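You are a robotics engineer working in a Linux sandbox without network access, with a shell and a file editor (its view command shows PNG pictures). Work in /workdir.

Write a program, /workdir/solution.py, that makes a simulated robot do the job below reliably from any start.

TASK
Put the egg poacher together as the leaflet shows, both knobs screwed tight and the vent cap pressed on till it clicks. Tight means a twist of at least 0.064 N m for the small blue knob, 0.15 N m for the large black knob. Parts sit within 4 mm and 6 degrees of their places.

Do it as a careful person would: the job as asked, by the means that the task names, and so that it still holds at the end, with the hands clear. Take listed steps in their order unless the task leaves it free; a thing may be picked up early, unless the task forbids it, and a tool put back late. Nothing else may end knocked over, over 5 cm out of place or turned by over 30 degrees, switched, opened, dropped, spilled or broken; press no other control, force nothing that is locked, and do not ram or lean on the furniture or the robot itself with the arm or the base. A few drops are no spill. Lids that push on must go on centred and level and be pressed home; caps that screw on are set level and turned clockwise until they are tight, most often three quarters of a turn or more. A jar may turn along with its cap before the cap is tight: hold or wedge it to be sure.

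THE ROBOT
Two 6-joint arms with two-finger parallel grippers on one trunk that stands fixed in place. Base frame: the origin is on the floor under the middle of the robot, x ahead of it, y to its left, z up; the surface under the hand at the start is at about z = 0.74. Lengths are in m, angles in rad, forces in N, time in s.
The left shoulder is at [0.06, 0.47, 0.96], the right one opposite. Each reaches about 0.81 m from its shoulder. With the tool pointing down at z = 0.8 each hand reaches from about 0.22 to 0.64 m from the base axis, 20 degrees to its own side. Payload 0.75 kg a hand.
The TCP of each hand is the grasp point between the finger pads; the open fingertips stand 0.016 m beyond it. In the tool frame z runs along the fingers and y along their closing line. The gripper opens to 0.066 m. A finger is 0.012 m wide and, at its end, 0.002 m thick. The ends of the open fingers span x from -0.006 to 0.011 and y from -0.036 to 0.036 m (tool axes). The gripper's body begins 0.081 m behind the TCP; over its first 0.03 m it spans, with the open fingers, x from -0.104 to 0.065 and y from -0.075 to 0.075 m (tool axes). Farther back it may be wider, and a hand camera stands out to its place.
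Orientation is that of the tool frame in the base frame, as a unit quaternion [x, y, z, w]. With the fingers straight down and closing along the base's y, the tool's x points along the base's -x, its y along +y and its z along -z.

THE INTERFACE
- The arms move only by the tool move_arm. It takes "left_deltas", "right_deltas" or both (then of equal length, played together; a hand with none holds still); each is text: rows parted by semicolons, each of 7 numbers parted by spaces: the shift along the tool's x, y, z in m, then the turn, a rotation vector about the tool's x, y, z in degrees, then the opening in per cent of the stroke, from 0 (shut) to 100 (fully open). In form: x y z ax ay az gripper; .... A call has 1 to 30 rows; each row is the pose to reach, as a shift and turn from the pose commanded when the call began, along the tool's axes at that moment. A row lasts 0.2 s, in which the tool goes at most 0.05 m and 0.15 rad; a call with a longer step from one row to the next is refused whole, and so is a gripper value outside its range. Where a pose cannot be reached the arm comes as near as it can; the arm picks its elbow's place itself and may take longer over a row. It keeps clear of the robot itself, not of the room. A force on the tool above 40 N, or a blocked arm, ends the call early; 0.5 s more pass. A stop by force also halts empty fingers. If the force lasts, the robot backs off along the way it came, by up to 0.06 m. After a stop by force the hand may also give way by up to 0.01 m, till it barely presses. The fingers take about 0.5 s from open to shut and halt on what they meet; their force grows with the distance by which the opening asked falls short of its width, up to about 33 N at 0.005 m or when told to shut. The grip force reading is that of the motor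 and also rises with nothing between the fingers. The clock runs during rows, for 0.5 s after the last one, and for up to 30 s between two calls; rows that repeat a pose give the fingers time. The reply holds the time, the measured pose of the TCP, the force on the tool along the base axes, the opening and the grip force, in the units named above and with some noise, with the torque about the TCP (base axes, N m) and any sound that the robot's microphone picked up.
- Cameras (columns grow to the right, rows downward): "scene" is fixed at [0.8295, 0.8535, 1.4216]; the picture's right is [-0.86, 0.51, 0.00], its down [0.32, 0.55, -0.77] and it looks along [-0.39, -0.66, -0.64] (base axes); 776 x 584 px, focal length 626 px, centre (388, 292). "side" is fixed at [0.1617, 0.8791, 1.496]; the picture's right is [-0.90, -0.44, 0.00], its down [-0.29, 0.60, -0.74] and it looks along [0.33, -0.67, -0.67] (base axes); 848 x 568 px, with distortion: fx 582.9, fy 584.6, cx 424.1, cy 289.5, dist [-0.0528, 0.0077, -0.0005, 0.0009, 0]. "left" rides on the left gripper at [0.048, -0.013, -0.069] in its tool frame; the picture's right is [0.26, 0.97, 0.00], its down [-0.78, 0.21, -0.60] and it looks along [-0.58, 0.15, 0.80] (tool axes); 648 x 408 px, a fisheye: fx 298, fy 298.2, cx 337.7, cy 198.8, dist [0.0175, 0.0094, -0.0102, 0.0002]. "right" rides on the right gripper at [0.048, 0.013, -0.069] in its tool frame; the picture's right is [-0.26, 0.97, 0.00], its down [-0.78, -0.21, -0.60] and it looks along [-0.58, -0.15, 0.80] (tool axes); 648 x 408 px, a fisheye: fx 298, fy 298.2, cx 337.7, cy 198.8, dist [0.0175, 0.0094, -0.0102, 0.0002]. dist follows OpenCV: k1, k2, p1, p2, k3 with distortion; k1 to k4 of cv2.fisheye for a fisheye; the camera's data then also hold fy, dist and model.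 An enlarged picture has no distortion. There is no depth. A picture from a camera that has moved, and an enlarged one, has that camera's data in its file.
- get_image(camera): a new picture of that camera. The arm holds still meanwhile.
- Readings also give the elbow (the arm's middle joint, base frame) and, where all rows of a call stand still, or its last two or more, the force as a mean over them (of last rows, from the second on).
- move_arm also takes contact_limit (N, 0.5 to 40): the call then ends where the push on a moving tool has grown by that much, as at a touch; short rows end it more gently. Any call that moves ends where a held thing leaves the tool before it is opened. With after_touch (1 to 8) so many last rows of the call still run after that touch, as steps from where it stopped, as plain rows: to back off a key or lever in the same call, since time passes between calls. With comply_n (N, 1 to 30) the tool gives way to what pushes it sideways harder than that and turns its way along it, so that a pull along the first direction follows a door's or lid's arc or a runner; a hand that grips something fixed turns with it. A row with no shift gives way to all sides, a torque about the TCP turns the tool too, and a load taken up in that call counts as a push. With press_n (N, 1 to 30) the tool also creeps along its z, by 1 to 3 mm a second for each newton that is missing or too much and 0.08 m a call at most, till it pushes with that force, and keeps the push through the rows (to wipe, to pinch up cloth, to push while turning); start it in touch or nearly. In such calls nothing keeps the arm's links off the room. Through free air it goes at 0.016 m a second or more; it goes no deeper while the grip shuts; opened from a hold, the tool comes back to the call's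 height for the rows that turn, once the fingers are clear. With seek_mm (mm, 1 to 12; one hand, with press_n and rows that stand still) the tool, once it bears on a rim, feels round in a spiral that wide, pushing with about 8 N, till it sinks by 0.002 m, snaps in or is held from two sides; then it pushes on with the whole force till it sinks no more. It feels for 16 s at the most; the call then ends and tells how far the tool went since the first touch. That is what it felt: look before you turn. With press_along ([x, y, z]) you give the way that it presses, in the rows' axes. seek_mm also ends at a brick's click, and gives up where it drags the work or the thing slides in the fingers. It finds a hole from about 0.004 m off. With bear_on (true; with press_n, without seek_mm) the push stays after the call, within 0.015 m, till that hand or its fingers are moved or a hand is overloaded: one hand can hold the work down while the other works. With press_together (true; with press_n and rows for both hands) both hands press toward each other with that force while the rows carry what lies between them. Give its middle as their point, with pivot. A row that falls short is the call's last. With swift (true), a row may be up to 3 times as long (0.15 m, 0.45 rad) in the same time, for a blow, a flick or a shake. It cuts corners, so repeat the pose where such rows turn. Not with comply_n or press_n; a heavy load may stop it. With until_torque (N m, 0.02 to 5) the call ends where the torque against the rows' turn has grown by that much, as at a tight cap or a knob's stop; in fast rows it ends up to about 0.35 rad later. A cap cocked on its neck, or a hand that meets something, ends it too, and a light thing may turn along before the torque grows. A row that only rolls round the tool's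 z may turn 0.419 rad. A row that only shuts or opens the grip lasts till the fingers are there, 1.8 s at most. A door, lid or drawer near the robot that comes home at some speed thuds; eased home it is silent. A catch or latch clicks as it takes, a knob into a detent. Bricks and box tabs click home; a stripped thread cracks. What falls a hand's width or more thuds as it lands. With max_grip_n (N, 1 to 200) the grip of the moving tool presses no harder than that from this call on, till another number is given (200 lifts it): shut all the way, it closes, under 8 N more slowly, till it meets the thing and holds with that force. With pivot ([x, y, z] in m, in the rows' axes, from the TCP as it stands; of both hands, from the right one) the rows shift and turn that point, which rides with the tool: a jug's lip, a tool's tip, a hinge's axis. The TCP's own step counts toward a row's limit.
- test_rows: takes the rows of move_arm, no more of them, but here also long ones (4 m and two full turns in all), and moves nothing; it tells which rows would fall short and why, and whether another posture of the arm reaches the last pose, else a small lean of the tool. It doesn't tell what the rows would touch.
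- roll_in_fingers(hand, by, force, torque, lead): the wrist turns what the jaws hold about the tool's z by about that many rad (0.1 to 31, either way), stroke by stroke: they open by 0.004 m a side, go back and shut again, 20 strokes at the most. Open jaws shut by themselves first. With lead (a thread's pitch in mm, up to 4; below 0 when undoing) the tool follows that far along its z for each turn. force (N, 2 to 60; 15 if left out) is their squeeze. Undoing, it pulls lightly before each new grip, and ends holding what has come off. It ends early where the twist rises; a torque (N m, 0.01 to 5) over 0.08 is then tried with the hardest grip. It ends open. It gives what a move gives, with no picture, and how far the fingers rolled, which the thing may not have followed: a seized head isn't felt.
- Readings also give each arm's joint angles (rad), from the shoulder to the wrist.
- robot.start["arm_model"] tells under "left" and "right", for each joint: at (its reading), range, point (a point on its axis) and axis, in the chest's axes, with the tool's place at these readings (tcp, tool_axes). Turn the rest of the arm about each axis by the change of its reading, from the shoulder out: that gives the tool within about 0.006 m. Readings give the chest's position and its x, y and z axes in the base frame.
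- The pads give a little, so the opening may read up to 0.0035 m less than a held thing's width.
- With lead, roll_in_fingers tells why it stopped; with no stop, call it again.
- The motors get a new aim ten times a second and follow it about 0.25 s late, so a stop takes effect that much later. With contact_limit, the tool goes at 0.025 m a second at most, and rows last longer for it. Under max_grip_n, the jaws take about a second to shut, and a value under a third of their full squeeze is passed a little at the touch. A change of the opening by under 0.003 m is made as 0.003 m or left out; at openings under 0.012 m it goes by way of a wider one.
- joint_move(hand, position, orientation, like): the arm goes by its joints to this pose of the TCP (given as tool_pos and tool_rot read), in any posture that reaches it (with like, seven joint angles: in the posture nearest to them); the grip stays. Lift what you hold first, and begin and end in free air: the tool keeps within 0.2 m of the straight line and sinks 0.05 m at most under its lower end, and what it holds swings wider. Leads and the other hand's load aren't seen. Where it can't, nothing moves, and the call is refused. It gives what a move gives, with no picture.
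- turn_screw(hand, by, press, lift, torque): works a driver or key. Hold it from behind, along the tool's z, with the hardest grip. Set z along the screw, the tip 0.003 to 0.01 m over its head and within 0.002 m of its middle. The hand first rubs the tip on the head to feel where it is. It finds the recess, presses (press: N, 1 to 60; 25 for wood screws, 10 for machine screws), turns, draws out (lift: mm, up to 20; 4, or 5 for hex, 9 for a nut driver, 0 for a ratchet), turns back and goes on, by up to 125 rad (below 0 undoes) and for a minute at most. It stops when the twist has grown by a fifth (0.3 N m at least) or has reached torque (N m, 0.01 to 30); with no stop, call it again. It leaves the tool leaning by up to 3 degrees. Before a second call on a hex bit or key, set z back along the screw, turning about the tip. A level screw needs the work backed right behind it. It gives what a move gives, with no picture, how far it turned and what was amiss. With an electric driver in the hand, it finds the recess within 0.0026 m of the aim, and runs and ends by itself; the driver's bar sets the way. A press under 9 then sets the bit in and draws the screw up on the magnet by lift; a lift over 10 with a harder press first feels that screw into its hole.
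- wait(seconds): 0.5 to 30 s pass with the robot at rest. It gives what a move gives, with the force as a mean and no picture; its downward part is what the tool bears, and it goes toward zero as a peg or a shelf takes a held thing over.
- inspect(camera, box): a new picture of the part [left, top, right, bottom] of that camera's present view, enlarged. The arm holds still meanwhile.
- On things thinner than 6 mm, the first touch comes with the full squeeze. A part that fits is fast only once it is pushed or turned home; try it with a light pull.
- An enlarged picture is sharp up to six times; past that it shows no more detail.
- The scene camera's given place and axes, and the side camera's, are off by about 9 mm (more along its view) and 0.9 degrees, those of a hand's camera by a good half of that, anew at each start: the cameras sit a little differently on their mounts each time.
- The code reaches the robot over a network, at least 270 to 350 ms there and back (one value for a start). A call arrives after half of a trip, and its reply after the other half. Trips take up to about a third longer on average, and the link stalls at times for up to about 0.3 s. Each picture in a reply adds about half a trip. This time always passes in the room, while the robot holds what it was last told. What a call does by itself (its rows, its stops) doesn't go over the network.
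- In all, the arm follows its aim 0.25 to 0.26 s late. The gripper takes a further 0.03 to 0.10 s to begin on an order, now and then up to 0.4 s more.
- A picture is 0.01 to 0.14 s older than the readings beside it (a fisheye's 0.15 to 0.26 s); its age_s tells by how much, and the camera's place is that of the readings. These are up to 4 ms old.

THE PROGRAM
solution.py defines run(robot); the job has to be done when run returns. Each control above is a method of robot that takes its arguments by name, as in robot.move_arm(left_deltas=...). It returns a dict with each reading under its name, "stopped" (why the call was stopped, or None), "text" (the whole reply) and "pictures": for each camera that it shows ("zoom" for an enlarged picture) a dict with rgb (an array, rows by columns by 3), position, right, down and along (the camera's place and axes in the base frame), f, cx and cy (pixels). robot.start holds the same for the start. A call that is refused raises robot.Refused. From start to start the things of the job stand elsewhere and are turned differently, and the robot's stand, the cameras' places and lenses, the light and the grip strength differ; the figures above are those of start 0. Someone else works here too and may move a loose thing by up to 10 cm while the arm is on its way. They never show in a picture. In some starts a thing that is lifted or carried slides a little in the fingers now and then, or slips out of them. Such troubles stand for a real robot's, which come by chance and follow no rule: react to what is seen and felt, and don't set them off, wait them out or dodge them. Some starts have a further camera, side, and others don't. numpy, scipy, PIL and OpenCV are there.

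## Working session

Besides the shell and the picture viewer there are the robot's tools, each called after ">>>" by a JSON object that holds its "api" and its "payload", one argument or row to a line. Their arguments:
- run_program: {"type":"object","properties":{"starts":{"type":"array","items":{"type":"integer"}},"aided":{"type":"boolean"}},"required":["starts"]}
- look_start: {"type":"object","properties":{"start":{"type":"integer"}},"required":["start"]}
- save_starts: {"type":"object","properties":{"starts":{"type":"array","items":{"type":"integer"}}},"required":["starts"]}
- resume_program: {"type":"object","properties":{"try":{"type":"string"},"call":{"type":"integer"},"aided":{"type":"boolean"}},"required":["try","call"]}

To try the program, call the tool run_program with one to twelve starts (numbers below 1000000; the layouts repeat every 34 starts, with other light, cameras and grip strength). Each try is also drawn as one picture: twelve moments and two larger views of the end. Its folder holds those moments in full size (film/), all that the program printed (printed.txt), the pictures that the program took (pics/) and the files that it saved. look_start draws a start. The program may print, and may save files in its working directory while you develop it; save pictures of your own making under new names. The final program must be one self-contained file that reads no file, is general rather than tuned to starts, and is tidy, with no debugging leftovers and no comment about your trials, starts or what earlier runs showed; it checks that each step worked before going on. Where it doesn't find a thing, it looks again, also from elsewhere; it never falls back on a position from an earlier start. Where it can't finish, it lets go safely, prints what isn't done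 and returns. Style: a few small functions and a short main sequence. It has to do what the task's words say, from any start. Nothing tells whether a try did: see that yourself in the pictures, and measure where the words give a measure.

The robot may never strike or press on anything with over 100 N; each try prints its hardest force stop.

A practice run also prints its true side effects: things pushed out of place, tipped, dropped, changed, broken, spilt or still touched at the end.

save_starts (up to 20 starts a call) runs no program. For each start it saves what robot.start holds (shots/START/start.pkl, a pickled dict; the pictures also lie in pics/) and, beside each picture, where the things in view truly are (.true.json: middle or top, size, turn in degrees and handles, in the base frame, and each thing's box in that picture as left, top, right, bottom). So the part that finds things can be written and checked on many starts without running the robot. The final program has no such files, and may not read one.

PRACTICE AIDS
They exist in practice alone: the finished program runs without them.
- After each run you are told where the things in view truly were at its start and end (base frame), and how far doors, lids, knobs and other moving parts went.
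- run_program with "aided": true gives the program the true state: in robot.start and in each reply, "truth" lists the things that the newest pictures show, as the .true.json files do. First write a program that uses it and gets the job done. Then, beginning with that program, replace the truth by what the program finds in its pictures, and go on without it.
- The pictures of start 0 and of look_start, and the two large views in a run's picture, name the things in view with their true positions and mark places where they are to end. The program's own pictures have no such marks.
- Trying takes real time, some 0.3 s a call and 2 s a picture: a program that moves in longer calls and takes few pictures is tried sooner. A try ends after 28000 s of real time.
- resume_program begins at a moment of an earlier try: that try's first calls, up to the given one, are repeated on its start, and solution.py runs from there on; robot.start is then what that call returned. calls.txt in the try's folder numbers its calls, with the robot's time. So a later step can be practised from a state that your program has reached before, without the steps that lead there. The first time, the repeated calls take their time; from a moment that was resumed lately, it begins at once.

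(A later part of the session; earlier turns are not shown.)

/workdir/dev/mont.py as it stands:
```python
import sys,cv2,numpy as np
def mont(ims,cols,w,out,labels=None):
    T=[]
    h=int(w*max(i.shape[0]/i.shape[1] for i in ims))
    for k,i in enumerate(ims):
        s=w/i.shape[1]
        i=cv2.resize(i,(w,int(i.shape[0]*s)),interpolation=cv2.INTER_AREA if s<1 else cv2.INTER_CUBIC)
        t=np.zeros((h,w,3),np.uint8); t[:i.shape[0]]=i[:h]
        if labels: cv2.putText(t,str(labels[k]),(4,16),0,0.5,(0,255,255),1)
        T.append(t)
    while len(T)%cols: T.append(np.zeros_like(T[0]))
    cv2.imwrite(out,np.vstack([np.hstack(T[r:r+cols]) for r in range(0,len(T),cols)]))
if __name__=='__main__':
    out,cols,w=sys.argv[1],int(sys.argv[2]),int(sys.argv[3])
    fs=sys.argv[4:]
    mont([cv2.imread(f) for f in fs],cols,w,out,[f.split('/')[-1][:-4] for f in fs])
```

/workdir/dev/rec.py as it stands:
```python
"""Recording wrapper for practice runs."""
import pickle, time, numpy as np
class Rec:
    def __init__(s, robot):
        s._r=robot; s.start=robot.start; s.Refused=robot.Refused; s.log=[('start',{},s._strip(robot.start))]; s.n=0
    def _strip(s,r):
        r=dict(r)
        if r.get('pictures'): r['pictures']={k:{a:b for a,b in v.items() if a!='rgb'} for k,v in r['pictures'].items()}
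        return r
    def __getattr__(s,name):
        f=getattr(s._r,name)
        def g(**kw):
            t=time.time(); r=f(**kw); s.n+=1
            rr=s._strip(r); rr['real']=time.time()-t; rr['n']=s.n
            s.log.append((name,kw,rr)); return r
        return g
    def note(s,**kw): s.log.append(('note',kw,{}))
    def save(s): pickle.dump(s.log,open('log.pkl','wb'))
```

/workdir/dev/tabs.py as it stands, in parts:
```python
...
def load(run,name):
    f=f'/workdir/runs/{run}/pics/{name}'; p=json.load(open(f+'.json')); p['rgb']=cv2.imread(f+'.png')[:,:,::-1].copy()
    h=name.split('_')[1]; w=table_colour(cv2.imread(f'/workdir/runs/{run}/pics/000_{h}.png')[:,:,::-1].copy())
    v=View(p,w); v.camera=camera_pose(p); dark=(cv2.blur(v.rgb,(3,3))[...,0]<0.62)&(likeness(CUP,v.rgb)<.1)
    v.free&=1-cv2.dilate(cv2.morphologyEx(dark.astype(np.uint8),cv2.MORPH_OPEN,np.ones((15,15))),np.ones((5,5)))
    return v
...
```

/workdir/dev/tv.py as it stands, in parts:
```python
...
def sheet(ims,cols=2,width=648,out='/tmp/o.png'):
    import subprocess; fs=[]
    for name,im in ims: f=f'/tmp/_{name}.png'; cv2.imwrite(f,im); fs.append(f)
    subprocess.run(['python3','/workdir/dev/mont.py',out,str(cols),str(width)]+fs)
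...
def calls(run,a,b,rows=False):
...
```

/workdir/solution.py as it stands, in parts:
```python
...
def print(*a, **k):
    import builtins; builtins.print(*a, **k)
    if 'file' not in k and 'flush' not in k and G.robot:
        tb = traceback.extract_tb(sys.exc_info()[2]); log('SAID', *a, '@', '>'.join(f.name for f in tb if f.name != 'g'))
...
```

```bash
cd /workdir; export OMP_NUM_THREADS=1; cp /tmp/final_v1.py solution.py; md5sum solution.py runs/031_start383/solution.py; cat src/[a-g]_*.py | md5sum; python3 -m py_compile solution.py && echo compiles; grep -nE "open\(|pickle|imwrite|truth|^import|^from" solution.py
python3 - <<'E'
import sys,glob,json,os; sys.path.insert(0,'dev')
from tv import *
sheet([(str(s),cv2.imread(sorted(glob.glob(f'runs/031_start{s}/film/*.png'))[-1])) for s in (400,*range(373,384))],4,440,'/tmp/o1.png')
for s in (377,373,383):
    d=f'runs/031_start{s}'; calls=[l.split() for l in open(d+'/calls.txt')]
    img=[(int(c[0]),c[1]) for c in calls if c[3]=='get_image']
    fs=sorted(f for f in glob.glob(d+'/pics/*.json') if not os.path.basename(f).startswith('000'))
    run=[i for i in range(14,len(img)-3) if img[i+3][0]-img[i][0]==6 and all(json.load(open(fs[i+k]))['position'][2]>0.9 for k in (1,2,3))]
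    print(s,[(os.path.basename(fs[i])[:-5],img[i][1]) for i in run])
E
```

```text
660967ba0cdf3092ae465adf9dfca204  solution.py
660967ba0cdf3092ae465adf9dfca204  runs/031_start383/solution.py
660967ba0cdf3092ae465adf9dfca204  -
compiles
7:from contextlib import suppress
8:from copy import copy
9:from dataclasses import dataclass
10:from itertools import product
12:import cv2
13:import numpy as np
14:from scipy.ndimage import gaussian_filter1d, maximum_filter1d
15:from scipy.spatial import ConvexHull
16:from scipy.spatial.transform import Rotation
377 [('107_left', '170.6'), ('109_left', '173.4'), ('111_left', '177.6'), ('114_left', '188.8'), ('262_left', '484.3'), ('425_right', '735.4')]
373 [('233_left', '420.5'), ('269_left', '474.6'), ('317_left', '547.1'), ('319_left', '551.3'), ('322_left', '556.4'), ('409_right', '700.6')]
383 [('096_left', '150.8'), ('098_left', '154.8'), ('212_left', '389.5'), ('362_left', '620.3'), ('364_left', '624.2'), ('366_left', '627.4'), ('411_right', '695.7')]
```

View /tmp/o1.png

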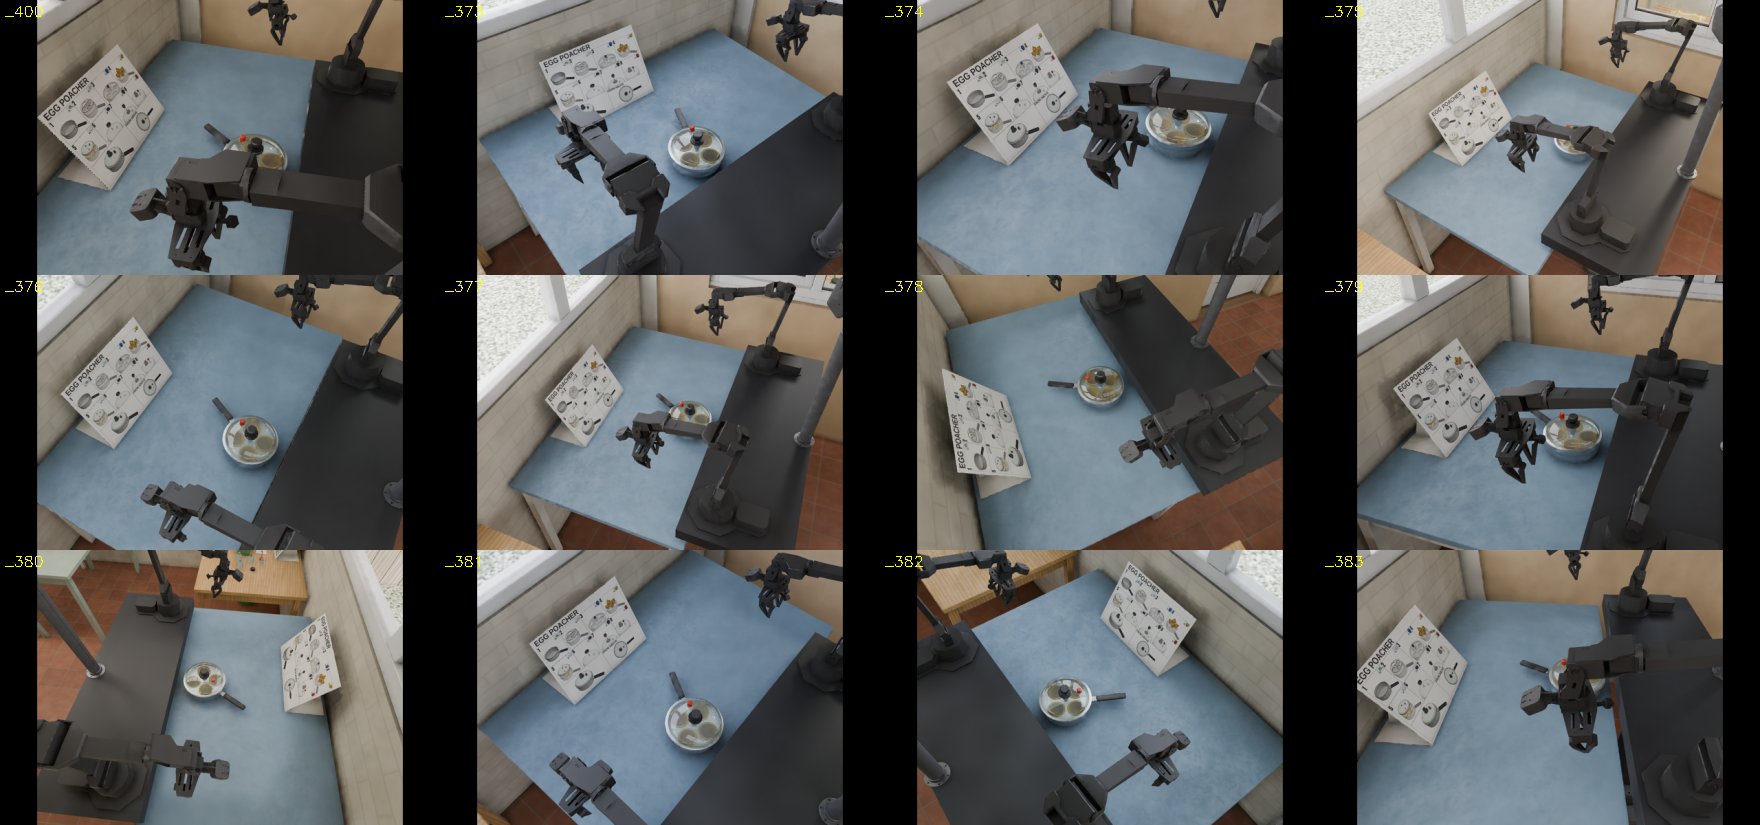

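```bash
cd /workdir; export OMP_NUM_THREADS=1; python3 - <<'E'
import sys,glob,os; sys.path.insert(0,'dev')
from tv import *
def around(s,name,a,b):
    fs=sorted(glob.glob(f'runs/031_start{s}/pics/*.png')); i=[k for k,f in enumerate(fs) if name in f][0]
    return [(f'{s}_'+os.path.basename(f)[:3],cv2.imread(f)) for f in fs[i-a:i+b]]
sheet(around(377,'107_left',2,4)+around(373,'317_left',1,2)+around(383,'096_left',1,2),3,520,'/tmp/o1.png')
E
```

```text
(no output)
```

View /tmp/o1.png

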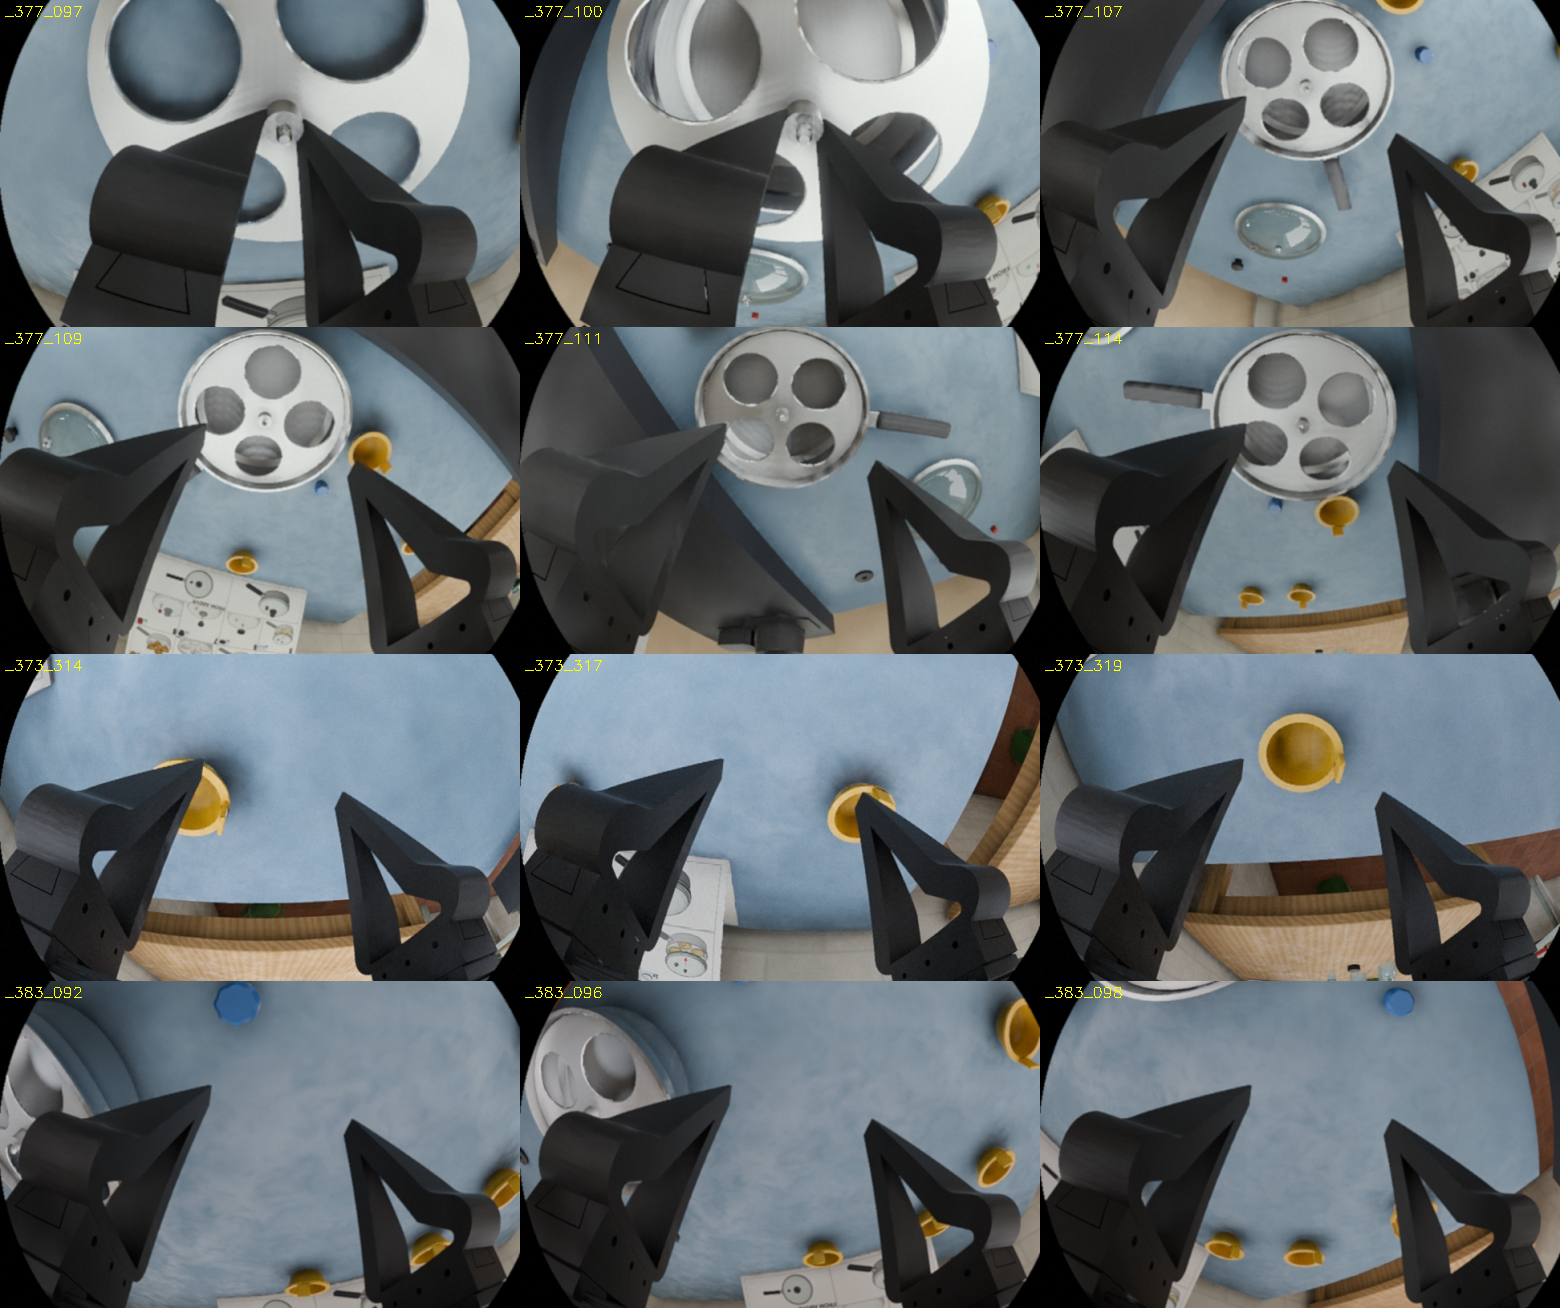

